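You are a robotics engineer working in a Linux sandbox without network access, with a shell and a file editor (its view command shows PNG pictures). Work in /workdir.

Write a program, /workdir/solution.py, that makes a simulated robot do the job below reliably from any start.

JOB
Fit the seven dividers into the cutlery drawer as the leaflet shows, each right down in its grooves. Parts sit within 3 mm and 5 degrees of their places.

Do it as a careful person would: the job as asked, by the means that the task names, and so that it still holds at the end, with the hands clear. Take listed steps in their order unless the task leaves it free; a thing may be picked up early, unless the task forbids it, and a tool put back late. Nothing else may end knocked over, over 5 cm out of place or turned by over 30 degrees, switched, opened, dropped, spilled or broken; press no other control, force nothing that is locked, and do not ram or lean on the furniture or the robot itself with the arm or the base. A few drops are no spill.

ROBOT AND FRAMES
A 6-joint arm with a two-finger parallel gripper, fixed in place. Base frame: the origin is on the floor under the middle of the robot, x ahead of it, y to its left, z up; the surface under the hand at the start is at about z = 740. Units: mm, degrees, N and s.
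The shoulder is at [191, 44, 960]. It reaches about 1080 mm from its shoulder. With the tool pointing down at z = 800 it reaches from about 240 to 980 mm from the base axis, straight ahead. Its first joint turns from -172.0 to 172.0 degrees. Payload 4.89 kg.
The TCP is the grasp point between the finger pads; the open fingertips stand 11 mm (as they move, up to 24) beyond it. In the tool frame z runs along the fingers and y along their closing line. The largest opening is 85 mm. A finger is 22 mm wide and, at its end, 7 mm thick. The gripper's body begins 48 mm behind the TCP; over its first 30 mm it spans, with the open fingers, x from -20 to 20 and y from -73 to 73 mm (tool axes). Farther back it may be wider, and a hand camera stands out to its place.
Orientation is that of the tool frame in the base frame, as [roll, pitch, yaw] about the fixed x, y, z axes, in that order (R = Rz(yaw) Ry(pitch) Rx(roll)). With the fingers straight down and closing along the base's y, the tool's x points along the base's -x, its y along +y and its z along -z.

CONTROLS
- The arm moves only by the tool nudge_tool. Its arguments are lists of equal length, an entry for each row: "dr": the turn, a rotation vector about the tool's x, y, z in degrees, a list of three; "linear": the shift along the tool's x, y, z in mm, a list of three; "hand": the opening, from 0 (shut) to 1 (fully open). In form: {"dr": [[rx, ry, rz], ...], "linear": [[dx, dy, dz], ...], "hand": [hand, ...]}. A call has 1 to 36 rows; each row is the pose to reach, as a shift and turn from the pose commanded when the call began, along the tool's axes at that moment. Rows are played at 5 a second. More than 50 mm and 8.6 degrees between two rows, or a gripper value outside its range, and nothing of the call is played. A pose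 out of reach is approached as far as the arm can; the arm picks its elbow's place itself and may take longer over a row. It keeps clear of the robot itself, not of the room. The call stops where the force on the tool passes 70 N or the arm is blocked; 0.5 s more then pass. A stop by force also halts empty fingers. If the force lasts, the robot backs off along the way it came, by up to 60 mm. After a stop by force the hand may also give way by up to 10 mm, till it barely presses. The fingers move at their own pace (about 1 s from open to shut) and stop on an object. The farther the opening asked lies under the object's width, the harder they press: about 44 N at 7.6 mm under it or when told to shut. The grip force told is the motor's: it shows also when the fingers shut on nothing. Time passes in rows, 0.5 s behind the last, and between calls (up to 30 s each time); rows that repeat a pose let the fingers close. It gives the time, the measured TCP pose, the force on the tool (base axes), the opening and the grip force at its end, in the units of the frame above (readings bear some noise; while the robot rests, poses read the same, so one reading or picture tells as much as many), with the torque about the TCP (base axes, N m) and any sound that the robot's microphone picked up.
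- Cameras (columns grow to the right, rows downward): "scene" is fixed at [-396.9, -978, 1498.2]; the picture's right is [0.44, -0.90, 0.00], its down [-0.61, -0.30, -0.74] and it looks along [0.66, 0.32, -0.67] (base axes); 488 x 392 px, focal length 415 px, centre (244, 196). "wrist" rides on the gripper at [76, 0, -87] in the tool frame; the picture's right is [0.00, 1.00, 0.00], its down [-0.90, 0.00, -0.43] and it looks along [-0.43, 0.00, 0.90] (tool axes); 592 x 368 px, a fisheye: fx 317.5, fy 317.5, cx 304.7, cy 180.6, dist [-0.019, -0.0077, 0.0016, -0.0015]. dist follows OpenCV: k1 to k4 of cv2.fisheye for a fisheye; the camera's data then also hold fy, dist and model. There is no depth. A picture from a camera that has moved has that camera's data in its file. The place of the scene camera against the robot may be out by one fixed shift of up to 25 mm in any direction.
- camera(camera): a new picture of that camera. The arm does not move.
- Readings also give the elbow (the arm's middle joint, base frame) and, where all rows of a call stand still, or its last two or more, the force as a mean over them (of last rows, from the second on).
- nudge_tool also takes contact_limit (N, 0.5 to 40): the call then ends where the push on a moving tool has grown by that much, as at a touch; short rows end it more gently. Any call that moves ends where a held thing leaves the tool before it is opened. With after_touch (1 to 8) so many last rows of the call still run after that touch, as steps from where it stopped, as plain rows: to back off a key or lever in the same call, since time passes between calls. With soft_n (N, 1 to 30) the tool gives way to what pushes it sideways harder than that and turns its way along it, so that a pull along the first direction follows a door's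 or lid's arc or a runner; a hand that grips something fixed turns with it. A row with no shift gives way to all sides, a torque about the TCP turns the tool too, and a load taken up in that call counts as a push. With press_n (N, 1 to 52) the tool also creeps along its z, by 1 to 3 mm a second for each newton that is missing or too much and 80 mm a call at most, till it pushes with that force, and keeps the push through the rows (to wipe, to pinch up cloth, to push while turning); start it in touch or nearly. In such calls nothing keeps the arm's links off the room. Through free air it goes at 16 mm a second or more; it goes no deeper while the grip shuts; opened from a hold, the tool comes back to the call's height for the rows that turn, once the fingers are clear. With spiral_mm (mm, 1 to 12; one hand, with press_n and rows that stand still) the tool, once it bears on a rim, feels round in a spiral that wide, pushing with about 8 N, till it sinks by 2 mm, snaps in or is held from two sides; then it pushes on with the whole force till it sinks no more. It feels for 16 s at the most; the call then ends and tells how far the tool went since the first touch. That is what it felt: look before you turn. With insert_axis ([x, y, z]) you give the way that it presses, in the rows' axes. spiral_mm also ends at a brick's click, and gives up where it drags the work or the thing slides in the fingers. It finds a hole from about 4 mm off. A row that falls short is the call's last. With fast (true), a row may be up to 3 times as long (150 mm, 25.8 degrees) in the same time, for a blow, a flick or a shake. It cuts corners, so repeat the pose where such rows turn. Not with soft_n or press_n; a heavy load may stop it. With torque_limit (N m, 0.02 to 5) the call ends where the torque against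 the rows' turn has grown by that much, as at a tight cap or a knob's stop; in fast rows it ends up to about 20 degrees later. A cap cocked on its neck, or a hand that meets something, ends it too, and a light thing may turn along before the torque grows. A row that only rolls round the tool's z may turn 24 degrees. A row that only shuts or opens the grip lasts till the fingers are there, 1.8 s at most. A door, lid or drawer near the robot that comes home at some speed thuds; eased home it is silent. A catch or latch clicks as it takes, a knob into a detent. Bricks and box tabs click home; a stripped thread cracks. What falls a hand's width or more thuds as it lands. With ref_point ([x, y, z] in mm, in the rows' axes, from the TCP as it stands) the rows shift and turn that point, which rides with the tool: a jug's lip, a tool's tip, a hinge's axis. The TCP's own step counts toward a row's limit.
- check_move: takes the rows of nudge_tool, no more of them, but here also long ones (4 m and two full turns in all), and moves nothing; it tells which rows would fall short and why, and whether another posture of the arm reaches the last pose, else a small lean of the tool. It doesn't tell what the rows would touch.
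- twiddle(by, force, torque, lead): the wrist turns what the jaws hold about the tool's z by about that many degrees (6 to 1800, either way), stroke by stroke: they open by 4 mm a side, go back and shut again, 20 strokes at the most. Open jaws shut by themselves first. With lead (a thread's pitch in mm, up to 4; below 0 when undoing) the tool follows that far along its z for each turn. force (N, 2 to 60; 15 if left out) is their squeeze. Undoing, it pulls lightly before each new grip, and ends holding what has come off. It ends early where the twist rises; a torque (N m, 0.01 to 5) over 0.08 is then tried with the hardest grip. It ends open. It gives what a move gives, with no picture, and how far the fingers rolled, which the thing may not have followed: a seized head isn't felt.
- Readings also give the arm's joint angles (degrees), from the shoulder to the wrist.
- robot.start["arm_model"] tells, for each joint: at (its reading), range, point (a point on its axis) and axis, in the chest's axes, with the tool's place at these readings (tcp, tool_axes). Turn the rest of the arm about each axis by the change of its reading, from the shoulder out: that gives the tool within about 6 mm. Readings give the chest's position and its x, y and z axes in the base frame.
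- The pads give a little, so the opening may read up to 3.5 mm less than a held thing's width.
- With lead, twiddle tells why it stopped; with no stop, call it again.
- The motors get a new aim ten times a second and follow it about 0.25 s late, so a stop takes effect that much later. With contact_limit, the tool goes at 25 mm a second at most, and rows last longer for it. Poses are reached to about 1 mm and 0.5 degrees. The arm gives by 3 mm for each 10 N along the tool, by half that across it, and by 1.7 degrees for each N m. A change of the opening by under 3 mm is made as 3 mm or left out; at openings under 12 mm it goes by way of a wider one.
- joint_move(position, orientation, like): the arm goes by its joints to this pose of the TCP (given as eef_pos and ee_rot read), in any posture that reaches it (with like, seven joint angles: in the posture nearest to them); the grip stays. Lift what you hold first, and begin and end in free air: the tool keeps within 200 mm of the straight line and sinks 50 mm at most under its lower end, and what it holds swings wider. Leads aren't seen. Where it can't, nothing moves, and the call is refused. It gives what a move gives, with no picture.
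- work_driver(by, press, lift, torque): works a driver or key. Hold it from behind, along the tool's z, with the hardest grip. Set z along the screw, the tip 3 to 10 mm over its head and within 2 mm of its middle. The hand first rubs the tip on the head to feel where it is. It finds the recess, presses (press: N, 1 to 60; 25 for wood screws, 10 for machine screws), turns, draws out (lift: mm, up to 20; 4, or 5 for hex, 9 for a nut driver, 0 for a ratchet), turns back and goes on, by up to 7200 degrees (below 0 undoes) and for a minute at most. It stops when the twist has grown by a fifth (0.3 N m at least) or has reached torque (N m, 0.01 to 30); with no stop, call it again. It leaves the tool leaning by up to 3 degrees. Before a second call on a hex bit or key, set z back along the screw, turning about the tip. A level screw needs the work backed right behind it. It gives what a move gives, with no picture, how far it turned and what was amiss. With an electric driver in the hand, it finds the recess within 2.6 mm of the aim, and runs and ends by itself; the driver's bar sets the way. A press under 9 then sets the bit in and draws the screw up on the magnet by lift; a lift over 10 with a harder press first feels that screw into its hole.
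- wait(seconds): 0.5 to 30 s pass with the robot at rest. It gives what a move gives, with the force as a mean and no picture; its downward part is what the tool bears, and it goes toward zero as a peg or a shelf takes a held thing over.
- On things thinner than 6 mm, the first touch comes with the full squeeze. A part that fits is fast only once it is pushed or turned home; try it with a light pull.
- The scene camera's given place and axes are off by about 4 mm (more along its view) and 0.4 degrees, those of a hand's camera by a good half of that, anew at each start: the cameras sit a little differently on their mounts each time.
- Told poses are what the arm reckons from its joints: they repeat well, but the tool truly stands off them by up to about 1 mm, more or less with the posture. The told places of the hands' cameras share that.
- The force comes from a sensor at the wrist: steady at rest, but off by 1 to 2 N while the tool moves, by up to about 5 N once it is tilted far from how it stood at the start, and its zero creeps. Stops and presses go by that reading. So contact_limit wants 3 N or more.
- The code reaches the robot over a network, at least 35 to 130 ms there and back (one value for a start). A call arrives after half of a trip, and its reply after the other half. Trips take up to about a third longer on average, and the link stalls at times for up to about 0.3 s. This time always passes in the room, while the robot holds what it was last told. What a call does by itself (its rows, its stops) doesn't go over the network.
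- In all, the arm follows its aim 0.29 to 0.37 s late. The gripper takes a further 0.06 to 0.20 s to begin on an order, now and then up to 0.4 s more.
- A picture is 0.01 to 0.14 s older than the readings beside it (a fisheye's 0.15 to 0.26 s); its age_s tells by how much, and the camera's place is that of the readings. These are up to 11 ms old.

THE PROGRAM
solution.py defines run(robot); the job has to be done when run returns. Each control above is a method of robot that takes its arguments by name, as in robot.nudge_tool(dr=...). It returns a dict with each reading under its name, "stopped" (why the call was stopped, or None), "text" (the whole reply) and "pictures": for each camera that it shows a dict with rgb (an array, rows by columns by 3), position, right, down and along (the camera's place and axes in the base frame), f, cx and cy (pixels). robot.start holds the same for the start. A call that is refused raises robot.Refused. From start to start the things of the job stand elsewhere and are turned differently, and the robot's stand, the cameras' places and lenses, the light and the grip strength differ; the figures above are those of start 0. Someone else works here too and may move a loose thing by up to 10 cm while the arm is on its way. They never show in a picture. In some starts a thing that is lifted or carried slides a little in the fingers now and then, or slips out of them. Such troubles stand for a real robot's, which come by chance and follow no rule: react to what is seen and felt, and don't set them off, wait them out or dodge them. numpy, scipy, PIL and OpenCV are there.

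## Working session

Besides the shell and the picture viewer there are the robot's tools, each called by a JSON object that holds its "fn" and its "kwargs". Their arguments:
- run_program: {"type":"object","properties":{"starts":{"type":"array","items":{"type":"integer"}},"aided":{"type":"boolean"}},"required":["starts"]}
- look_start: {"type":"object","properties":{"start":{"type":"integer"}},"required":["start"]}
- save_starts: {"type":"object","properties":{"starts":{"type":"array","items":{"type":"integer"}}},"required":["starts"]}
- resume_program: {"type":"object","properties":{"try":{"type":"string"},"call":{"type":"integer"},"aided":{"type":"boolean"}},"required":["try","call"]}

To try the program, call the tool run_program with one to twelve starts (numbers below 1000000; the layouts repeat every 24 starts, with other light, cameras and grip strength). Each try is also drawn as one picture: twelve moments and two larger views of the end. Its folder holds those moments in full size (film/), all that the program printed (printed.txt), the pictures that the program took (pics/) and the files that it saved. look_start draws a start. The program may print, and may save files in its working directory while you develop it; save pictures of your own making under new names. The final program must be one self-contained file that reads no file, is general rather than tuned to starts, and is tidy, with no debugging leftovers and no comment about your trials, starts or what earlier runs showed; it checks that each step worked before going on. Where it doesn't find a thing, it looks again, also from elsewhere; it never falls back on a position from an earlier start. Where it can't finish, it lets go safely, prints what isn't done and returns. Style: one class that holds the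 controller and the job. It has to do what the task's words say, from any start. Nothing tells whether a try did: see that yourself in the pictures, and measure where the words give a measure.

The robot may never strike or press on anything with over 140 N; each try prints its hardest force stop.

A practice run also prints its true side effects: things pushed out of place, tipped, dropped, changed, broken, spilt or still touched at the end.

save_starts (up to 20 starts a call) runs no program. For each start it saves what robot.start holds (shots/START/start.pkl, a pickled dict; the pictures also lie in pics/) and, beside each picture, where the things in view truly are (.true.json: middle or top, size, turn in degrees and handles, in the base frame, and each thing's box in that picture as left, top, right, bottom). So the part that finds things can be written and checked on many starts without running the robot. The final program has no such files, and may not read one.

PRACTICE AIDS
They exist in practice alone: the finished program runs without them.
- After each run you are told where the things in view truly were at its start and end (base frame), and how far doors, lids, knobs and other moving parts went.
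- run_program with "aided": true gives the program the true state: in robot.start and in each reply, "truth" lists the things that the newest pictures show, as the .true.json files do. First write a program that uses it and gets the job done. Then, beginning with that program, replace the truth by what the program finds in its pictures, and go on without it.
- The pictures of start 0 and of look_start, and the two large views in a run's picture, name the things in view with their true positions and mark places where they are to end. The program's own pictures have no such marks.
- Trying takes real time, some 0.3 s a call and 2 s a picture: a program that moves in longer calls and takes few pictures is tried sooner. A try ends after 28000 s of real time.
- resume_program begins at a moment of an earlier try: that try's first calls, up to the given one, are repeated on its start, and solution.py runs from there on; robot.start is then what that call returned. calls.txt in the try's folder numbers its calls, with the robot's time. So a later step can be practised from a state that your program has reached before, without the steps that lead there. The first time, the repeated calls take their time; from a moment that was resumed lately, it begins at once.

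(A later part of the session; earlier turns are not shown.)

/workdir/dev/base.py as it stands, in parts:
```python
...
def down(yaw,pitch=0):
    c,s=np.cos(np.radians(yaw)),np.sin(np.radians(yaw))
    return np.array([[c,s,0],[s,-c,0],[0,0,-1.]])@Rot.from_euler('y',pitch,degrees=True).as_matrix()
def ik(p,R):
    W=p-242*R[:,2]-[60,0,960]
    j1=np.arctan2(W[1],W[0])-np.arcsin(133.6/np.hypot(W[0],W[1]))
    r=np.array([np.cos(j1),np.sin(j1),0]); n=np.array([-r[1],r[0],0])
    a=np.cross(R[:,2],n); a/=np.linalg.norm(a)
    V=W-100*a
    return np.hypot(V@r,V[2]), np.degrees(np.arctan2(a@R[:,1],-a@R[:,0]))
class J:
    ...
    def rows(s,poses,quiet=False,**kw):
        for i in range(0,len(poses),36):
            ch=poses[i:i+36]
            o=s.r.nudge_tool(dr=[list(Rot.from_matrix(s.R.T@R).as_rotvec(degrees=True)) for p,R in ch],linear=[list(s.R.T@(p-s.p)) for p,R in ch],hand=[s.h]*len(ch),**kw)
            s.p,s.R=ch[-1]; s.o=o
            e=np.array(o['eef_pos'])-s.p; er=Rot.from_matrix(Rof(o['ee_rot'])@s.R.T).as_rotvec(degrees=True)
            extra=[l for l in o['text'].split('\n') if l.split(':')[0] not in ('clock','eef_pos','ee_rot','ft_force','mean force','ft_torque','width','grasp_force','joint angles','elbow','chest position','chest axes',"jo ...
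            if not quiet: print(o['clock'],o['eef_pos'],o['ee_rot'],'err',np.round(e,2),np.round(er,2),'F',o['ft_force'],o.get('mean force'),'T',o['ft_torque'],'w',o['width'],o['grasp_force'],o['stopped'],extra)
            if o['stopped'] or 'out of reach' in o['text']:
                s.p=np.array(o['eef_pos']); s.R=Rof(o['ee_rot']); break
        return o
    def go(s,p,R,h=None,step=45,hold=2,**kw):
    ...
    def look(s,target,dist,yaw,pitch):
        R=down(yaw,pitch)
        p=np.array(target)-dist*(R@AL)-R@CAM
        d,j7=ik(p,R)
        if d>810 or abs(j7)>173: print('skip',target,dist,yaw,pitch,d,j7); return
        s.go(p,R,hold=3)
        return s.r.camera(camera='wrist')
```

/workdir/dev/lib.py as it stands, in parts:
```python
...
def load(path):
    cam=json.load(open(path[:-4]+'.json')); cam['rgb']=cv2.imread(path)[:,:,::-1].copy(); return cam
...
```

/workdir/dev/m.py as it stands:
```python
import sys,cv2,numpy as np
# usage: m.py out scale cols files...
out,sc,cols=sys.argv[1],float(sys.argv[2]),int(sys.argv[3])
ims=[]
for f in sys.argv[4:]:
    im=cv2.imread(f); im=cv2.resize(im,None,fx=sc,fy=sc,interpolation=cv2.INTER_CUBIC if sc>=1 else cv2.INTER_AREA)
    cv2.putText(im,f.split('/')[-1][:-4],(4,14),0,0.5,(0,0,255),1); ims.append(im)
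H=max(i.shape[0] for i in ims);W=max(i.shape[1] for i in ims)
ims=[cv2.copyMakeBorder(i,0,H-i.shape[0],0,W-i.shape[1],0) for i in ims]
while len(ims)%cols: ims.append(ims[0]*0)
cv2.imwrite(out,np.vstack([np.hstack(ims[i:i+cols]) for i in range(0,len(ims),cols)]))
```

```bash
cd /workdir; cat > dev/q.py <<'E'
import pickle,numpy as np,sys
from scipy.spatial.transform import Rotation as Rot
log=pickle.load(open(sys.argv[1],'rb')); last=None
import itertools
for tag,grp in itertools.groupby(log,key=lambda l:l[0] if l[0] not in 'ab' else 'ab'):
    out=[]
    for _,p,R,e,r,j in grp:
        e=np.array(e)
        if tag[0]=='r' or tag[:2]=='-r':
            c=Rot.from_matrix(R).as_euler('xyz',degrees=True)
            s='%s'%r
            if s!=last: out.append('[%.2f %.2f %.2f]->%s'%(*c,s))
            last=s
        elif tag in('dz','ab','jm'):
            out.append('%.1f %.1f %.1f'%tuple(e-p)+(' y%.2f'%(r[2]-Rot.from_matrix(R).as_euler('xyz',degrees=True)[2]) if tag=='jm' else ''))
        else:
            if last is None or isinstance(last,str) or abs(e-last).max()>0.15: out.append('[%.2f %.2f %.2f]->%.1f %.1f %.1f'%(*(p-[340,-600,950]),*(e-[340,-600,950])))
            last=e
    print(tag,' | '.join(out))
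E
python3 dev/q.py runs/006_start1/q.pkl
```

```text
s [0.00 0.00 0.00]->0.1 -0.3 0.0
x [0.75 0.00 0.00]->1.0 0.0 -0.1 | [2.00 0.00 0.00]->2.0 0.1 -0.1 | [3.00 0.00 0.00]->2.9 0.2 0.0
-x [2.50 0.00 0.00]->1.9 0.1 0.2 | [1.50 0.00 0.00]->1.4 0.1 0.0
y [1.50 1.00 0.00]->1.0 0.9 0.2 | [1.50 2.00 0.00]->1.0 1.9 0.1 | [1.50 3.25 0.00]->1.5 2.8 0.2 | [1.50 4.00 0.00]->1.5 3.8 0.2
-y [1.50 3.50 0.00]->1.5 2.6 0.1 | [1.50 2.25 0.00]->1.5 1.7 0.1
z [1.50 1.50 1.25]->1.7 1.8 1.2 | [1.50 1.50 2.50]->1.5 1.7 2.2 | [1.50 1.50 3.75]->1.5 1.6 3.2
-z [1.50 1.50 3.25]->1.6 1.5 2.1 | [1.50 1.50 2.00]->1.6 1.7 1.3
dz 0.3 0.1 -0.6 | 0.2 0.0 -0.5 | 0.0 0.1 -0.1 | 0.2 0.0 -0.2 | 0.1 0.1 -0.8 | 0.1 0.0 -0.6 | 0.1 0.2 0.1 | 0.1 0.0 -0.0 | -0.2 0.1 -0.6 | 0.0 -0.1 -0.5 | -0.1 0.1 -0.3 | -0.1 -0.3 -0.6 | 0.1 0.2 -0.8 | -0.1 -0.1 -0.3 | 0.0 0.1 -0.7 | -0.1 0.0 -0.6 | -0.1 0.0 -0.8 | 0.0 0.1 -0.3 | 0.1 0.0 -0.6 | 0.0 0.0 -0.8 | 0.0 0.1 -0.6 | 0.0 0.0 -0.4 | 0.1 -0.1 -0.6 | -0.1 0.0 -0.9Traceback (most recent call last):
  File "/workdir/dev/q.py", line 12, in <module>
    if s!=last: out.append('[%.2f %.2f %.2f]->%s'%(*c,s))
       ^^^^^^^
ValueError: The truth value of an array with more than one element is ambiguous. Use a.any() or a.all()
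```

```bash
cd /workdir; sed -i 's/if s!=last/if s!=str(last)/' dev/q.py; python3 dev/q.py runs/006_start1/q.pkl | tail -n +9
```

```text
rx [-179.88 0.00 115.00]->[-180.0, -0.1, 115.1] | [-179.50 0.00 115.00]->[-179.5, -0.2, 115.1] | [-179.12 0.00 115.00]->[-179.1, 0.0, 115.1] | [-178.75 0.00 115.00]->[-178.6, -0.1, 115.1]
-rx [-179.00 0.00 115.00]->[-179.1, 0.0, 115.1] | [-179.50 0.00 115.00]->[-179.6, 0.1, 115.1] | [180.00 0.00 115.00]->[179.9, 0.3, 115.1]
ry [-180.00 -0.12 115.00]->[179.8, -0.2, 115.1] | [180.00 -0.62 115.00]->[180.0, -0.6, 115.1] | [180.00 -1.00 115.00]->[179.9, -1.1, 115.1]
-ry [180.00 -0.75 115.00]->[-180.0, -0.6, 115.1] | [180.00 -0.25 115.00]->[-179.8, -0.1, 115.1]
rz [180.00 0.00 114.63]->[-179.8, -0.1, 114.5] | [180.00 0.00 114.50]->[-179.8, -0.1, 114.6] | [180.00 0.00 114.13]->[-179.8, -0.1, 114.0] | [180.00 0.00 114.00]->[-179.8, -0.1, 114.1]
-rz [180.00 0.00 114.50]->[-179.8, -0.1, 114.6] | [180.00 0.00 115.00]->[-179.8, -0.1, 115.1]
ab -0.2 0.1 -0.6 | -0.4 -0.2 -0.7 | -0.2 -0.4 0.0 | -0.3 -0.3 -0.6 | -0.3 -0.2 -0.1 | -0.4 -0.4 -0.2 | -0.1 -0.2 -0.6 | -0.2 -0.2 -0.4 | -0.3 -0.1 -0.8 | -0.4 -0.2 -0.4 | -0.4 -0.2 -0.6 | -0.4 -0.3 -0.2 | -0.5 0.0 -0.7 | -0.2 -0.6 -0.1 | -0.5 0.0 -0.8 | -0.6 -0.4 -0.4 | -0.4 0.1 -1.0 | -0.4 -0.5 0.0 | -0.5 -0.1 -0.4 | -0.6 -0.2 0.0 | -0.6 -0.1 -0.9 | -0.7 -0.2 -0.5 | 0.0 0.0 -0.5 | 0.0 -0.3 -0.6
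soft [1.75 1.50 1.50]->1.4 1.2 0.8 | [2.25 1.50 1.50]->2.4 1.5 1.1 | [3.25 1.50 1.50]->3.2 1.6 1.1 | [4.50 1.50 1.50]->4.0 1.2 1.2
fast [5.25 1.50 1.50]->5.1 1.2 1.2 | [6.25 1.50 1.50]->5.9 1.5 1.3 | [7.50 1.50 1.50]->6.9 1.6 1.2
jm 0.0 0.2 -0.1 y0.30 | 0.6 -0.1 0.5 y0.02 | 0.3 0.4 -0.3 y-0.02 | 0.2 0.6 0.2 y-0.05 | 0.1 -0.3 0.5 y0.06 | -0.1 -0.1 0.5 y0.12 | -0.3 0.1 -0.2 y0.21 | -0.2 0.1 -0.3 y0.07 | 0.0 -0.5 0.3 y0.04 | 0.1 -0.1 -0.0 y-0.15
```

```bash
cd /workdir; cat dev/base.py > solution.py; cat >> solution.py <<'E'
def run(robot):
    j=J(robot); log=[]
    def rec(tag,d,w=(0,0,0),n=1,hold=1,**kw):
        d=np.array(d,float); w=np.array(w,float); t=list(np.arange(1,n+1)/n)+[1]*hold
        o=robot.nudge_tool(dr=[list(w*k) for k in t],linear=[list(d*k) for k in t],hand=[1]*len(t),**kw)
        j.p=j.p+j.R@d; j.R=j.R@Rot.from_rotvec(w,degrees=True).as_matrix()
        log.append((tag,j.p,j.R,o['eef_pos'],o['ee_rot'],o['joint angles']))
    j.go([340,-600,950.],down(150),quiet=True)
    rng=np.random.default_rng(0)
    rec('s',[0,0,0])
    for k in range(20): rec('tx',[.2,0,0])
    for k in range(20): rec('tx',[-.2,0,0])
    for k in range(20): rec('ty',[0,.2,0])
    for k in range(40): rec('rand',np.round(rng.uniform(-4,4,3),1))
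    for k in range(10):
        rec('up',[0,round(rng.uniform(-1,1),1),-10]); rec('dn',[0,round(rng.uniform(-1,1),1),10])
    for k in range(30): rec('yaw',[0,0,0],[0,0,round(rng.uniform(-3,3),1)])
    for k in range(30): rec('rot',[0,0,0],np.round(rng.uniform(-2,2,3),1))
    pickle.dump(log,open('q.pkl','wb'))
E
cat > dev/q2.py <<'E'
import pickle,numpy as np,sys,itertools
from scipy.spatial.transform import Rotation as Rot
log=pickle.load(open(sys.argv[1],'rb'))
prev=log[0]
for tag,grp in itertools.groupby(log[1:],key=lambda l:l[0] if l[0] not in ('up','dn') else 'ud'):
    out=[]
    for l in grp:
        _,p,R,e,r,j=l
        step=np.array(e)-prev[3]; err=np.array(e)-p
        M=Rot.from_euler('xyz',r,degrees=True).as_matrix(); M0=Rot.from_euler('xyz',prev[4],degrees=True).as_matrix()
        if tag in('tx','ty'):
            if abs(step).max()>.15: out.append('step %.1f %.1f %.1f err %.1f %.1f %.1f'%(*step,*err))
        elif tag in('rand','ud'): out.append('%.1f %.1f %.1f e %.1f %.1f %.1f'%(*step,*err))
        elif tag=='yaw': out.append('%.2f e %.2f'%(r[2],Rot.from_matrix(M@R.T).as_rotvec(degrees=True)[2]))
        else: out.append('%.1f %.1f %.1f e %.1f %.1f %.1f'%(*Rot.from_matrix(M@M0.T).as_rotvec(degrees=True),*Rot.from_matrix(M@R.T).as_rotvec(degrees=True)))
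        prev=l
    print(tag,' | '.join(out[:22]))
E
```

```text
(no output)
```

{"fn": "run_program", "kwargs": {"starts": [1], "aided": true}}

```text
start 1: the program ran to its end; ended at 205 s after 182 calls; force stops 0; side effects: none; picture: runs/007_start1/film.png
truly, at the start (base frame, mm): cutlery drawer middle [254.0, -661.0, 787.0], turned -131.0 degrees; long divider middle [72.0, -890.0, 769.0], turned -45.0 degrees; long divider middle [38.0, -924.0, 769.0], turned -45.0 degrees; cross divider middle [-58.0, -984.0, 769.0], turned -167.0 degrees; short divider middle [542.0, -385.0, 769.0], turned -153.0 degrees; short divider middle [593.0, -483.0, 769.0], turned -153.0 degrees; short divider middle [494.0, -410.0, 769.0], turned -153.0 degrees; short divider middle [545.0, -508.0, 769.0], turned -153.0 degrees; divider rack middle [544.0, -447.0, 749.0], turned -153.0 degrees
truly, at the end (base frame, mm): cutlery drawer middle [254.0, -661.0, 787.0], turned -131.0 degrees; long divider middle [72.0, -890.0, 769.0], turned -45.0 degrees; long divider middle [38.0, -924.0, 769.0], turned -45.0 degrees; cross divider middle [-58.0, -984.0, 769.0], turned -167.0 degrees; short divider middle [542.0, -385.0, 769.0], turned -153.0 degrees; short divider middle [593.0, -483.0, 769.0], turned -153.0 degrees; short divider middle [494.0, -410.0, 769.0], turned -153.0 degrees; short divider middle [545.0, -508.0, 769.0], turned -153.0 degrees; divider rack middle [544.0, -447.0, 749.0], turned -153.0 degrees; leaflet middle [470.0, -909.0, 873.0], turned -144.0 degrees
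```

```bash
cd /workdir; python3 dev/q2.py $(ls -d runs/*/ | tail -1)q.pkl
```

```text
tx step -0.9 -0.3 -0.1 err -0.2 -0.4 -0.3 | step -0.2 1.1 0.1 err 0.2 0.4 -0.2 | step -1.0 -0.2 -0.1 err -0.1 -0.2 -0.3 | step -0.4 0.8 0.0 err 0.2 0.2 -0.3 | step -0.7 0.2 0.2 err -0.2 0.2 -0.1 | step 1.1 -0.8 0.2 err 0.3 -0.2 0.0 | step 0.9 0.0 0.2 err 0.3 0.3 0.2 | step 0.2 -0.7 -0.2 err 0.1 -0.2 0.0 | step 0.9 -0.2 0.2 err 0.3 0.0 0.2
ty step 1.2 0.5 -0.2 err 0.6 -0.3 0.0 | step -0.1 0.5 0.0 err 0.4 -0.0 0.0 | step -0.3 1.0 0.0 err -0.4 0.1 0.0 | step 1.1 0.4 0.1 err 0.6 0.3 0.1 | step -0.3 0.9 -0.2 err -0.2 0.4 -0.1
rand -1.0 -1.2 3.2 e 0.5 -0.3 -0.5 | 4.1 0.8 -3.2 e -0.1 0.3 -0.4 | 0.2 1.6 -0.2 e 0.0 -0.1 -0.3 | -1.9 3.7 4.0 e -0.1 -0.3 -0.3 | -4.2 -1.6 -2.0 e 0.0 -0.1 -0.5 | 4.0 1.5 0.4 e 0.3 0.1 0.2 | 0.8 -1.8 3.7 e 0.1 -0.3 0.1 | 3.7 -0.2 -1.5 e 0.5 -0.2 -0.2 | -1.3 -0.2 -4.2 e 0.4 -0.1 -0.4 | -3.5 3.2 -0.9 e -0.6 -0.1 -0.1 | -0.7 0.0 3.0 e 0.5 -0.1 -0.0 | -1.8 0.7 1.0 e 0.1 -0.5 -0.5 | 1.3 3.1 -3.1 e -0.2 0.0 -0.1 | 0.9 0.3 1.3 e -0.5 0.3 -0.2 | -0.6 -1.4 0.7 e 0.2 -0.3 -0.4 | -4.3 0.3 -1.1 e -0.3 0.3 -0.5 | 4.2 0.8 -1.9 e -0.3 0.4 -0.1 | 3.9 0.8 3.1 e 0.3 -0.3 -0.5 | -0.4 -2.9 0.7 e 0.1 -0.1 -0.2 | -2.9 -0.4 3.8 e 0.4 0.2 -0.0 | -0.7 -2.2 3.1 e 0.2 0.4 -0.2 | -2.1 -1.5 -0.9 e -0.6 0.0 0.3
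ud 0.1 0.0 10.4 e 0.3 0.3 -0.1 | 0.0 0.1 -10.0 e 0.3 0.5 -0.1 | 0.0 0.0 10.2 e -0.1 -0.3 0.1 | 0.1 -0.1 -10.2 e -0.1 -0.5 -0.1 | -0.1 0.1 10.1 e 0.1 0.0 -0.0 | -0.1 0.0 -10.3 e 0.2 0.5 -0.3 | 0.1 -0.3 9.9 e -0.1 -0.5 -0.4 | -0.2 0.1 -9.8 e -0.0 0.0 -0.2 | -0.4 -0.6 9.9 e -0.0 0.1 -0.3 | 0.1 0.0 -10.3 e 0.3 0.4 -0.6 | -0.2 0.0 10.7 e -0.0 0.3 0.1 | 0.2 -0.1 -10.3 e 0.1 0.1 -0.2 | -0.3 1.0 9.7 e -0.5 0.6 -0.5 | 0.1 -0.2 -9.6 e -0.4 0.3 -0.1 | 0.1 -1.1 9.7 e -0.1 -0.5 -0.4 | 0.0 0.1 -9.6 e -0.0 -0.2 -0.0 | 0.7 0.9 9.8 e 0.4 0.2 -0.2 | -0.3 0.0 -10.0 e -0.1 -0.1 -0.2 | 1.1 1.1 10.4 e 0.6 0.2 0.2 | -1.0 0.1 -10.4 e -0.3 0.6 -0.2
yaw 150.00 e 0.30 | 149.20 e 0.10 | 147.10 e 0.10 | 149.10 e -0.00 | 149.60 e -0.10 | 147.00 e -0.20 | 149.70 e -0.20 | 148.20 e 0.20 | 148.20 e -0.30 | 146.70 e 0.20 | 149.30 e -0.10 | 150.30 e 0.10 | 152.60 e -0.10 | 152.00 e 0.20 | 153.10 e -0.10 | 152.00 e 0.00 | 149.50 e 0.20 | 151.50 e 0.00 | 149.50 e 0.20 | 152.00 e 0.10 | 152.50 e -0.10 | 153.00 e 0.00
rot 1.8 1.3 0.5 e 0.1 0.2 -0.2 | 1.5 0.3 -1.0 e -0.3 -0.1 0.1 | 0.7 2.2 -1.5 e 0.1 0.1 0.1 | -0.3 1.4 1.0 e -0.3 -0.1 0.0 | 1.6 -0.3 -1.0 e -0.2 -0.2 0.1 | 0.8 -0.8 -1.5 e -0.1 -0.1 0.3 | 0.2 0.4 0.7 e -0.0 0.1 -0.2 | -0.0 -0.0 1.6 e -0.1 0.1 -0.2 | -1.2 0.8 2.5 e -0.2 -0.2 0.1 | 0.0 2.5 -0.1 e -0.2 0.1 0.2 | -0.2 -1.4 -0.9 e -0.2 -0.0 0.1 | 1.1 -0.4 -0.5 e -0.3 -0.0 0.2 | -2.2 -0.4 0.0 e 0.0 0.1 -0.0 | -1.5 -0.3 0.4 e 0.0 0.3 -0.1 | 2.1 -0.5 1.5 e 0.1 -0.0 -0.1 | 0.9 1.1 -0.0 e -0.2 0.0 -0.1 | -0.9 2.0 -0.9 e 0.0 0.0 0.3 | 0.3 -2.2 1.1 e -0.2 0.2 -0.0 | -0.6 0.9 0.4 e 0.2 -0.1 0.2 | 1.3 0.3 0.6 e 0.0 0.3 0.2 | -0.8 -0.2 -0.0 e -0.0 -0.2 0.1 | -2.0 -0.3 0.0 e -0.2 0.3 0.2
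```

```bash
cd /workdir
sed -i 's/linear=\[list(s.R.T@(p-s.p)) for p,R in ch\]/linear=[list(np.round(s.R.T@(p-s.p),1)) for p,R in ch]/; s/s.p,s.R=ch\[-1\]; s.o=o/s.p,s.R=s.p+s.R@np.round(s.R.T@(ch[-1][0]-s.p),1),ch[-1][1]; s.o=o/' dev/base.py
cat dev/base.py > solution.py; cat >> solution.py <<'E'
def u(a): return np.array([np.cos(np.radians(a)),np.sin(np.radians(a)),0])
def run(robot):
    j=J(robot); Z=np.array([0,0,1.])
    D=np.array([355.52,-620.07,0]); A=-131.22
    parts=[('long',(167.62,-811.78),-45.82,-40,(0,36.67,0)),('long',(133.2,-845.41),-45.82,-40,(0,-36.67,0)),
           ('cross',(57.8,-965.25),-77.99,-72,(70,0,90)),
           ('short',(551.54,-283.43),-25.1,0,(-130,73.6,90)),('short',(528.29,-332.35),-25.1,0,(-10,73.6,90)),('short',(650.83,-330.08),-25.1,0,(-70,0,90)),('short',(627.37,-379.33),-25.1,0,(-130,-73.6,90))]
    for kind,c,a,g,(x,y,b) in parts:
        print('=====',kind,x,y)
        R=down(a+180); p=np.r_[c,794]+g*u(a)
        j.go(p+Z*90-u(a)*40,R,h=0.4,quiet=True); robot.camera(camera='wrist')
        j.go(p+Z*40,R,quiet=True); robot.camera(camera='wrist')
        j.go(p,R,step=10)
        j.go(p,R,h=0,hold=4); robot.camera(camera='wrist')
        j.go(p+Z*20,R,step=8); 
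        j.go(p+Z*110-u(a)*40,R,step=30,quiet=True); robot.camera(camera='wrist')
        R=down(A+b+180); t=D+x*u(A)+y*u(A+90)+g*u(A+b)
        j.go(np.r_[j.p[:2]*0.9,904],R,step=30,quiet=True)
        j.go(t+Z*904,R,step=30,quiet=True); robot.camera(camera='wrist')
        j.go(t+Z*852,R,step=20); robot.camera(camera='wrist')
        f0=j.o['mean force'][2]
        for z in (848,846,842,840,838,830,820,817,815,805,798,796,794,792):
            o=j.go(t+Z*z,R,step=4)
            if o['mean force'][2]-f0>2.0 and z>800:
                for amp in (1,2,3):
                    ps=[(t+Z*z+amp*s*R[:,1]+amp*0.5*k*R[:,0],R) for s,k in((.5,0),(1,0),(1,0),(0,0),(-1,0),(-1,0),(0,0),(0,1),(0,1),(0,-1),(0,-1),(0,0),(0,0),(0,0),(0,0))]
                    print('  wiggle',amp,end=' ');o=j.rows(ps)
                    if o['mean force'][2]-f0<1.5: break
                else: print('STUCK'); break
            if o['mean force'][2]-f0>5: break
        robot.camera(camera='wrist')
        j.go(j.p,R,h=0.35,hold=4)
        j.go(j.p+Z*40,R,step=15,quiet=True); robot.camera(camera='wrist')
        j.go(j.p+Z*90,R,quiet=True); robot.camera(camera='wrist')
    j.look([365,-610,790],300,139,15)
E
```

```text
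(no output)
```

{"fn": "run_program", "kwargs": {"starts": [0], "aided": true}}

```text
start 0: the program ran to its end; ended at 377 s after 231 calls; force stops 0; side effects: none; picture: runs/008_start0/film.png
truly, at the start (base frame, mm): cutlery drawer middle [372.0, -602.0, 787.0], turned -131.0 degrees; long divider middle [167.0, -813.0, 769.0], turned -46.0 degrees; long divider middle [132.0, -846.0, 769.0], turned -46.0 degrees; cross divider middle [57.0, -966.0, 769.0], turned -168.0 degrees; short divider middle [551.0, -285.0, 769.0], turned -115.0 degrees; short divider middle [650.0, -331.0, 769.0], turned -115.0 degrees; short divider middle [528.0, -333.0, 769.0], turned -115.0 degrees; short divider middle [627.0, -380.0, 769.0], turned -115.0 degrees; divider rack middle [589.0, -332.0, 749.0], turned -115.0 degrees
truly, at the end (base frame, mm): cutlery drawer middle [372.0, -602.0, 787.0], turned -131.0 degrees; long divider middle [383.0, -645.0, 798.0], turned -131.0 degrees; long divider middle [327.0, -597.0, 775.0], turned -131.0 degrees; cross divider middle [309.0, -674.0, 787.0], turned -131.0 degrees; short divider middle [493.0, -565.0, 787.0], turned -131.0 degrees; short divider middle [399.0, -567.0, 817.0], turned -131.0 degrees; short divider middle [423.0, -668.0, 814.0], turned -133.0 degrees; short divider middle [385.0, -475.0, 775.0], turned -131.0 degrees; leaflet middle [567.0, -831.0, 873.0], turned -125.0 degrees; divider rack middle [150.0, -829.0, 749.0], turned -136.0 degrees; divider rack middle [589.0, -332.0, 749.0], turned -115.0 degrees
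1, -0.6] T [0.06, 0.0, 0.01] w 5.9 42.5 None []
351.8 [385.6, -474.1, 848.5] [-179.9, 0.1, 138.7] err [-0.23 -0.29  0.5 ] [-0.14 -0.01 -0.08] F [0.1, -0.3, 0.0] [0.08, -0.49, -0.07] T [0.04, 0.01, 0.01] w 5.9 41.8 None []
353.1 [385.7, -474.1, 846.3] [-179.9, 0.1, 138.7] err [-0.13 -0.29  0.3 ] [-0.14 -0.01 -0.08] F [0.1, -0.3, -0.4] [0.05, -0.42, -0.27] T [0.05, 0.03, 0.01] w 5.9 42.1 None []
354.7 [385.5, -474.1, 842.1] [-179.9, 0.1, 138.7] err [-0.33 -0.29  0.1 ] [-0.14 -0.01 -0.08] F [-0.4, -0.6, -0.3] [-0.26, -0.53, -0.41] T [0.09, -0.03, 0.01] w 5.9 41.8 None []
356.0 [385.5, -474.0, 839.8] [-179.9, 0.1, 138.7] err [-0.33 -0.19 -0.2 ] [-0.14 -0.01 -0.08] F [0.2, 0.0, -0.3] [0.17, -0.23, -0.23] T [0.0, 0.03, 0.01] w 5.9 42.4 None []
357.4 [385.6, -474.0, 837.5] [-179.9, 0.1, 138.7] err [-0.23 -0.19 -0.5 ] [-0.14 -0.01 -0.08] F [0.1, -0.2, -0.1] [0.18, -0.16, -0.2] T [0.02, 0.03, 0.01] w 5.9 42.1 None []
359.1 [385.6, -474.3, 829.7] [-179.9, 0.1, 138.7] err [-0.23 -0.49 -0.3 ] [-0.14 -0.01 -0.08] F [-0.4, -0.7, -0.6] [-0.04, -0.38, -0.61] T [0.09, -0.06, 0.0] w 5.9 42.0 None []
360.9 [385.6, -474.2, 820.4] [-179.9, 0.1, 138.7] err [-0.23 -0.39  0.4 ] [-0.14 -0.01 -0.08] F [-0.1, -0.3, -0.2] [-0.14, -0.36, -0.22] T [0.05, 0.0, 0.01] w 5.9 43.0 None []
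362.3 [385.6, -474.4, 817.1] [-179.9, 0.1, 138.7] err [-0.23 -0.59  0.1 ] [-0.14 -0.01 -0.08] F [0.1, -0.2, 0.1] [0.0, -0.14, -0.17] T [0.03, 0.02, -0.01] w 5.9 42.7 None []
363.6 [385.5, -474.3, 815.1] [-179.9, 0.1, 138.7] err [-0.33 -0.49  0.1 ] [-0.14 -0.01 -0.08] F [-0.3, -0.4, -0.1] [-0.28, -0.45, -0.14] T [0.06, -0.03, 0.01] w 5.9 41.8 None []
365.4 [385.7, -474.4, 805.4] [-179.9, 0.1, 138.7] err [-0.13 -0.59  0.4 ] [-0.14 -0.01 -0.08] F [-0.2, -0.1, -0.3] [-0.29, -0.24, -0.36] T [0.01, -0.02, 0.01] w 5.9 41.7 None []
366.9 [385.5, -474.6, 800.0] [-179.9, 0.1, 138.7] err [-0.33 -0.79  2.  ] [-0.14 -0.01 -0.08] F [-0.1, -0.7, 3.6] [-0.5, 0.06, 4.04] T [0.18, 0.02, 0.0] w 5.9 41.9 None []
368.3 [385.5, -475.0, 800.0] [-179.9, 0.2, 138.7] err [-0.33 -1.19  4.  ] [-0.21 -0.08 -0.08] F [-2.6, 2.4, 10.7] [-0.98, 1.01, 9.16] T [0.01, -0.14, 0.02] w 5.9 42.0 None []
371.1 [385.5, -475.0, 800.0] [-179.9, 0.2, 138.7] err [-0.33 -1.19  4.  ] [-0.21 -0.08 -0.08] F [-0.2, 0.1, -0.3] [0.04, -0.19, -0.07] T [-0.02, -0.04, 0.01] w 29.9 0.1 None []
376.7 [362.6, -607.6, 981.3] [180.0, -15.0, 139.2] err [ 0.01  0.33 -0.1 ] [ 0.  -0.   0.2] F [0.5, -0.2, -1.0] [0.35, -0.37, -0.47] T [0.09, 0.1, 0.0] w 29.9 0.0 None []
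```

```bash
cd /workdir; python3 - <<'E'
import re
for l in open('runs/008_start0/printed.txt'):
    m=re.match(r'(.*?)\[(.*?)\] \[.*?\] err \[(.*?)\] \[(.*?)\] F \[.*?\] \[(.*?)\] T \[(.*?)\] w (\S+) (\S+)',l)
    if not m: print(l.strip()); continue
    F=eval(m[5]); z=eval(m[2])[2]
    if abs(F[2])>1.2 or 'wig' in l or abs(z-852)<1 or abs(z-794)<1 or abs(z-814)<.7: print(m[1],z,'e',' '.join(m[3].split()),'|',' '.join(m[4].split()),'F',F,'T',m[6],'w',m[7],m[8])
E
grep camera runs/008_start0/calls.txt | awk '{printf $1":"$2" "}'; ls runs/008_start0/pics/*wrist.png | xargs -n1 basename | cut -c1-3 | tr '\n' ' '
```

```text
===== long 0 36.67
7.2  794.6 e -0.07 -0.63 0.6 | -0.14 0.14 0.12 F (0.13, -0.12, -0.32) T -0.01, 0.04, 0.01 w 34.1 0.1
9.5  794.7 e -0.07 -0.63 0.7 | -0.14 0.14 0.12 F (0.24, -0.04, -0.06) T -0.03, -0.04, 0.03 w 9.9 44.6
11.3  814.3 e -0.17 -0.53 0.3 | -0.07 0.21 0.12 F (-0.09, 0.04, -1.51) T 0.05, 0.04, 0.01 w 9.9 43.9
21.9  852.5 e 0.4 -0.15 0.5 | 0.01 -0.14 0.02 F (0.12, -0.09, -1.41) T 0.02, -0.02, 0.0 w 9.9 43.4
23.5  848.5 e 0.6 -0.05 0.5 | 0.01 -0.14 0.02 F (-0.01, 0.0, -1.62) T 0.05, -0.04, 0.02 w 9.9 43.6
26.4  843.3 e 0. -0.55 1.3 | 0.46 -0.54 0.02 F (-1.49, -1.98, 1.75) T 0.32, -0.22, 0.02 w 9.9 44.0
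  wiggle 1 30.1  842.6 e -0.3 -0.65 0.6 | 0.46 -0.54 -0.08 F (-1.03, -1.9, 1.55) T 0.37, -0.26, -0.01 w 9.9 43.9
  wiggle 2 33.9  842.7 e -0.4 -0.45 0.7 | 0.14 0.01 0.02 F (-1.34, -1.08, 0.42) T 0.26, -0.22, 0.05 w 9.9 43.7
  wiggle 3 37.6  842.1 e -0.5 -0.85 0.1 | -0.08 0.21 -0.08 F (-1.31, -1.61, -0.58) T 0.08, -0.1, 0.01 w 9.9 44.1
  wiggle 1 42.7  841.5 e -0.5 -0.95 1.5 | 0.08 -0.07 0.02 F (-2.97, -2.89, 1.32) T 0.22, -0.14, 0.06 w 9.9 43.9
  wiggle 2 46.5  841.2 e -0.3 -0.85 1.2 | 0.07 0.08 0.12 F (-2.6, -2.13, 0.44) T 0.24, -0.15, 0.09 w 9.9 43.2
  wiggle 3 50.2  840.1 e -0.7 -0.75 0.1 | -0.15 0.13 -0.08 F (-0.83, -2.13, -0.84) T 0.12, -0.04, 0.01 w 9.9 43.1
53.3  831.8 e -1.4 -1.65 1.8 | 0.08 -0.07 -0.08 F (-3.96, -4.41, 1.74) T 0.32, -0.21, 0.03 w 9.9 44.0
  wiggle 1 57.1  831.5 e -1.3 -1.55 1.5 | -0. -0. -0.08 F (-3.4, -3.87, 1.1) T 0.26, -0.23, 0.02 w 9.9 44.4
  wiggle 2 60.8  831.1 e -0.9 -1.05 1.1 | 0.07 0.08 0.12 F (-2.79, -2.01, 0.64) T 0.28, -0.07, 0.12 w 9.9 43.7
  wiggle 3 64.6  830.1 e -0.4 -0.75 0.1 | -0.08 0.21 0.02 F (-1.66, -1.07, -0.6) T 0.08, -0.16, 0.06 w 9.9 43.5
66.3  828.5 e -0.5 -1.15 8.5 | -0.14 -0.01 0.02 F (-3.61, -0.62, 15.6) T 0.29, -0.14, 0.05 w 9.9 44.0
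  wiggle 1 70.1  828.4 e -0.6 -1.35 8.4 | -0.22 0.06 0.02 F (-3.47, -0.89, 15.82) T 0.21, -0.12, 0.03 w 9.9 43.7
  wiggle 2 73.8  828.3 e -0.5 -1.45 8.3 | -0.29 0.12 0.02 F (-3.07, -0.33, 15.94) T 0.18, -0.07, 0.03 w 9.9 43.9
  wiggle 3 77.6  828.3 e -0.4 -1.55 8.3 | -0.29 0.12 -0.08 F (-2.67, -0.32, 16.11) T 0.21, 0.02, 0.01 w 9.9 43.9
STUCK
===== long 0 -36.67
91.2  794.1 e -0.25 0.1 0.1 | -0.07 -0.07 0.12 F (0.63, -0.48, -0.25) T 0.07, 0.11, 0.0 w 34.1 0.1
93.6  794.1 e -0.25 0.1 0.1 | -0.07 -0.07 0.12 F (0.59, -0.53, -0.03) T 0.04, 0.02, 0.01 w 9.9 43.4
95.4  814.5 e -0.25 0.2 0.5 | 0. -0. 0.12 F (0.04, -0.05, -1.94) T 0.06, 0.04, -0.01 w 9.9 43.6
105.9  852.3 e -0.03 -0.28 0.3 | 0.22 -0.06 0.22 F (0.2, -0.36, -1.63) T 0.07, -0.02, 0.0 w 9.9 43.7
107.5  847.9 e -0.03 -0.58 -0.1 | 0.22 -0.06 0.22 F (0.24, -0.46, -1.21) T 0.1, -0.03, 0.0 w 9.9 43.7
108.9  846.3 e 0.27 -0.18 0.3 | 0.22 -0.06 0.12 F (0.05, -0.41, -1.37) T 0.08, -0.01, -0.04 w 9.9 43.9
110.4  843.0 e -0.13 -0.48 1. | 0.38 -0.33 0.12 F (-0.93, -1.4, 1.65) T 0.39, -0.28, -0.01 w 9.9 43.7
  wiggle 1 114.2  843.0 e -0.13 -0.48 1. | 0.15 -0.13 0.12 F (-0.34, -0.77, 0.43) T 0.18, -0.17, -0.04 w 9.9 44.3
  wiggle 2 117.9  842.6 e -0.33 -0.38 0.6 | -0.15 0.13 0.12 F (0.45, -0.47, -1.36) T 0.04, 0.05, -0.05 w 9.9 44.4
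119.3  839.7 e -0.13 -0.48 -0.3 | -0.15 0.13 0.12 F (0.15, -0.37, -1.42) T 0.02, -0.07, -0.05 w 9.9 43.7
120.6  838.1 e -0.23 -0.48 0.1 | -0.15 0.13 0.12 F (-0.08, -0.26, -1.46) T 0.09, -0.02, -0.02 w 9.9 44.0
124.1  820.1 e -0.13 -0.48 0.1 | -0.15 0.13 0.12 F (-0.09, -0.11, -1.28) T 0.02, -0.04, 0.0 w 9.9 44.0
130.1  800.2 e 0.17 -0.58 2.2 | -0.68 0.59 0.12 F (0.32, 0.09, 1.79) T -0.25, 0.18, -0.02 w 9.9 43.5
131.5  800.2 e 0.17 -0.58 4.2 | -0.6 0.53 0.12 F (0.1, 1.48, 6.95) T -0.15, 0.21, -0.03 w 9.9 44.0
===== cross 70 0
144.9  794.3 e -0.23 0.19 0.3 | -0.12 0.08 -0.01 F (-0.04, -0.22, -0.17) T -0.03, 0.01, -0.01 w 34.1 0.1
147.3  794.4 e -0.23 0.19 0.4 | -0.02 0.1 -0.01 F (-0.11, 0.01, 0.01) T -0.1, -0.03, 0.01 w 5.9 42.4
158.0  852.4 e -0.04 -0.44 0.4 | 0.08 -0.07 -0.08 F (-0.12, -0.55, -0.76) T 0.09, 0.02, 0.01 w 5.9 42.5
166.9  833.5 e -0.84 -0.84 3.5 | -0.59 -0.68 -0.08 F (-3.21, 0.18, 5.61) T -0.23, -0.33, 0.01 w 5.9 41.9
  wiggle 1 170.7  832.7 e -0.84 -1.14 2.7 | -0.53 -0.6 -0.08 F (-3.28, 1.9, 5.11) T -0.2, -0.29, 0.01 w 5.9 41.9
  wiggle 2 174.4  830.2 e -0.24 -0.64 0.2 | 0. -0. -0.08 F (-0.31, -0.83, -0.53) T 0.02, 0.09, -0.04 w 5.9 41.8
180.6  810.0 e -1.04 -0.04 5. | -0.32 -0.52 -0.08 F (-5.0, 2.61, 9.62) T -0.07, -0.31, 0.0 w 5.9 42.2
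  wiggle 1 184.4  808.6 e -1.24 -0.34 3.6 | -0.25 -0.58 -0.08 F (-5.38, 3.41, 8.08) T -0.02, -0.3, -0.01 w 5.9 42.8
  wiggle 2 188.1  807.9 e -1.54 -0.14 2.9 | -0.17 -0.65 -0.08 F (-5.14, 2.94, 6.39) T -0.02, -0.29, 0.0 w 5.9 42.3
  wiggle 3 191.9  807.6 e -1.34 -0.04 2.6 | -0.04 -0.5 -0.08 F (-5.18, 2.57, 4.51) T 0.02, -0.22, -0.01 w 5.9 42.3
STUCK
===== short -130 73.6
204.9  794.2 e -0.37 -0.49 0.2 | 0.04 0.09 -0. F (-0.09, -0.5, -0.23) T 0.09, -0.06, 0.0 w 34.1 0.0
207.3  794.2 e -0.37 -0.49 0.2 | 0.04 0.09 -0. F (-0.29, -0.48, -0.18) T 0.08, -0.08, -0.01 w 5.9 41.8
209.1  813.9 e 0.13 -0.19 -0.1 | 0.04 0.09 -0. F (-0.13, -0.4, -0.49) T 0.07, 0.0, -0.01 w 5.9 42.2
218.2  853.8 e 1.71 -1.81 1.8 | -0.61 -0.4 0.12 F (4.66, -5.45, 1.9) T -0.06, -0.22, -0.01 w 5.9 42.3
219.8  849.8 e 1.31 -1.71 1.8 | -0.4 -0.31 0.12 F (4.25, -4.13, 1.69) T 0.02, -0.07, -0.02 w 5.9 42.2
221.2  848.0 e 1.51 -1.71 2. | -0.33 -0.38 0.12 F (4.39, -3.88, 2.31) T 0.1, -0.15, -0.04 w 5.9 42.7
222.7  847.6 e 1.41 -1.51 5.6 | -0.46 -0.53 0.02 F (2.77, -1.79, 9.24) T 0.03, -0.19, -0.05 w 5.9 41.9
  wiggle 1 226.5  847.3 e 1.41 -1.21 5.3 | -0.53 -0.6 0.02 F (2.81, -1.94, 9.38) T 0.03, -0.23, -0.05 w 5.9 42.4
  wiggle 2 230.2  847.1 e 1.31 -1.11 5.1 | -0.54 -0.46 0.02 F (-0.91, 0.23, 9.89) T -0.03, -0.16, -0.09 w 5.9 42.6
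  wiggle 3 234.0  847.0 e 1.11 -1.01 5. | -0.54 -0.46 -0.08 F (-0.65, 0.55, 9.81) T -0.03, -0.12, -0.12 w 5.9 42.7
STUCK
===== short -10 73.6
246.8  793.7 e -0.47 -0.12 -0.3 | -0.1 0.27 0.1 F (0.38, -0.34, 0.05) T 0.02, 0.05, 0.0 w 34.1 0.0
249.4  793.7 e -0.57 -0.12 -0.3 | -0.1 0.27 0.1 F (0.32, -0.22, 0.23) T 0.01, 0.04, -0.01 w 5.9 42.3
251.2  814.2 e -0.07 -0.32 0.2 | -0.1 0.27 0.1 F (0.06, -0.4, -0.73) T 0.08, 0.04, -0.02 w 5.9 42.8
260.6  853.6 e 1.22 -1.7 1.6 | -0.54 -0.46 0.22 F (4.11, -4.4, 3.48) T -0.05, -0.14, -0.01 w 5.9 42.3
262.2  848.9 e 1.42 -1.9 0.9 | -0.54 -0.46 0.22 F (4.43, -3.96, 1.96) T -0.07, -0.11, -0.02 w 5.9 42.9
263.5  847.4 e 1.32 -1.8 1.4 | -0.54 -0.46 0.22 F (3.97, -3.31, 3.08) T -0.1, -0.15, -0.01 w 5.9 42.4
265.1  847.2 e 1.12 -1.6 5.2 | -0.67 -0.61 0.12 F (3.0, -1.7, 9.84) T -0.1, -0.23, -0.03 w 5.9 42.3
  wiggle 1 268.8  846.9 e 1.02 -1.3 4.9 | -0.74 -0.55 0.12 F (1.34, -2.42, 10.28) T -0.17, -0.17, -0.02 w 5.9 42.2
  wiggle 2 272.6  846.7 e 0.92 -1. 4.7 | -0.6 -0.54 0.12 F (-0.47, 0.11, 10.49) T -0.14, -0.23, -0.02 w 5.9 42.4
  wiggle 3 276.3  846.4 e 0.62 -1.1 4.4 | -0.54 -0.46 0.12 F (-0.27, -0.15, 8.17) T -0.09, -0.18, -0.01 w 5.9 43.0
STUCK
===== short -70 0
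289.8  794.4 e 0.08 -0.06 0.4 | -0.08 -0.18 0. F (0.14, -0.71, -0.19) T 0.07, 0.06, 0.01 w 34.1 0.0
292.1  794.5 e 0.08 -0.06 0.5 | -0.08 -0.18 0. F (0.11, -0.66, -0.08) T 0.07, 0.03, 0.01 w 5.9 42.3
302.9  856.8 e -2.6 1.33 4.8 | -0.29 0.12 0.12 F (-9.04, 7.46, 13.59) T 0.02, -0.08, 0.01 w 5.9 42.2
304.5  851.9 e -2.2 1.23 3.9 | -0.29 0.12 0.02 F (-9.18, 6.12, 11.19) T -0.01, -0.19, -0.01 w 5.9 43.2
305.8  849.7 e -2.1 0.93 3.7 | -0.29 0.12 0.02 F (-8.33, 5.6, 10.46) T 0.04, -0.18, -0.01 w 5.9 41.9
307.4  846.0 e -2. 0.53 4. | -0.28 -0.02 0.12 F (-6.51, 5.72, 10.16) T 0.0, -0.19, 0.04 w 5.9 42.3
308.7  844.3 e -2. 0.53 4.3 | -0.41 -0.17 0.12 F (-5.7, 4.59, 9.98) T -0.02, -0.2, 0.04 w 5.9 42.6
310.1  842.0 e -1.8 0.23 4. | -0.41 -0.17 0.12 F (-5.68, 4.61, 9.93) T -0.06, -0.25, 0.03 w 5.9 42.2
311.8  835.0 e -1.5 0.03 5. | -0.4 -0.31 0.12 F (-4.98, 3.66, 12.56) T 0.04, -0.17, 0.02 w 5.9 42.6
313.6  834.7 e -1.3 -0.27 14.7 | -0.21 -0.08 0.12 F (-6.97, 9.09, 33.02) T 0.36, 0.06, 0.02 w 5.9 42.6
  wiggle 1 317.3  834.3 e -1.1 -0.67 14.3 | -0.35 -0.09 0.12 F (-6.56, 8.06, 31.51) T 0.29, 0.0, 0.02 w 5.9 42.9
  wiggle 2 321.1  834.1 e -0.8 -0.97 14.1 | -0.41 -0.17 0.12 F (-5.51, 6.2, 31.35) T 0.26, -0.04, -0.01 w 5.9 42.3
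  wiggle 3 324.8  833.8 e -0.7 -1.17 13.8 | -0.35 -0.09 0.12 F (-5.34, 6.11, 31.39) T 0.22, 0.03, 0.0 w 5.9 42.3
STUCK
===== short -130 -73.6
337.7  793.9 e 0.2 -0.16 -0.1 | 0.09 -0.04 -0. F (0.03, -0.25, -0.45) T 0.02, -0.05, 0.0 w 34.1 0.2
340.2  794.0 e 0.2 -0.16 0. | 0.09 -0.04 -0. F (-0.16, -0.21, -0.24) T 0.06, -0.06, 0.0 w 5.9 41.9
342.0  813.8 e 0.4 -0.16 -0.2 | 0.13 0.05 -0. F (0.0, -0.57, -0.72) T 0.09, 0.03, 0.0 w 5.9 42.0
350.1  852.1 e 0.07 -0.09 0.1 | -0.14 -0.01 -0.08 F (-0.05, -0.61, -0.6) T 0.06, 0.0, 0.01 w 5.9 42.5
366.9  800.0 e -0.33 -0.79 2. | -0.14 -0.01 -0.08 F (-0.5, 0.06, 4.04) T 0.18, 0.02, 0.0 w 5.9 41.9
368.3  800.0 e -0.33 -1.19 4. | -0.21 -0.08 -0.08 F (-0.98, 1.01, 9.16) T 0.01, -0.14, 0.02 w 5.9 42.0
2:3.4 4:5.0 7:9.6 10:13.3 13:20.1 15:21.9 35:77.6 38:82.4 40:84.0 42:87.5 44:89.1 47:93.6 50:97.4 53:104.2 55:106.0 70:131.5 73:136.3 75:137.9 77:141.1 79:142.8 82:147.3 85:151.1 88:156.2 90:158.0 106:191.9 109:196.3 111:197.9 113:201.2 115:202.8 118:207.3 121:211.1 124:216.5 126:218.3 133:234.0 136:238.8 138:240.5 140:243.1 142:244.7 145:249.5 148:253.2 151:258.8 153:260.6 160:276.4 163:281.2 165:282.8 167:286.0 169:287.6 172:292.2 175:296.0 178:301.1 180:302.9 191:324.9 194:329.7 196:331.3 198:333.9 200:335.5 203:340.3 206:344.0 209:348.4 211:350.2 224:368.4 227:372.9 229:374.6 231:376.8 000 002 004 008 012 016 019 047 050 053 055 058 061 065 069 071 090 094 096 098 100 104 107 111 113 132 136 138 140 142 146 149 153 155 163 166 168 171 173 176 179 183 185 193 196 198 200 203 206 209 212 215 227 230 232 234 236 240 243 246 248 262 265 267 269 
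```

```bash
cd /workdir; P=runs/008_start0/pics; python3 dev/m.py dev/a.png 1.0 3 $P/{004,008,019,047,053,104,149,248,269}_wrist.png; ls runs/008_start0/film
```

```text
00_0s.png
01_22s.png
02_43s.png
03_70s.png
04_89s.png
05_114s.png
06_136s.png
07_174s.png
08_205s.png
09_259s.png
10_303s.png
11_377s.png
```

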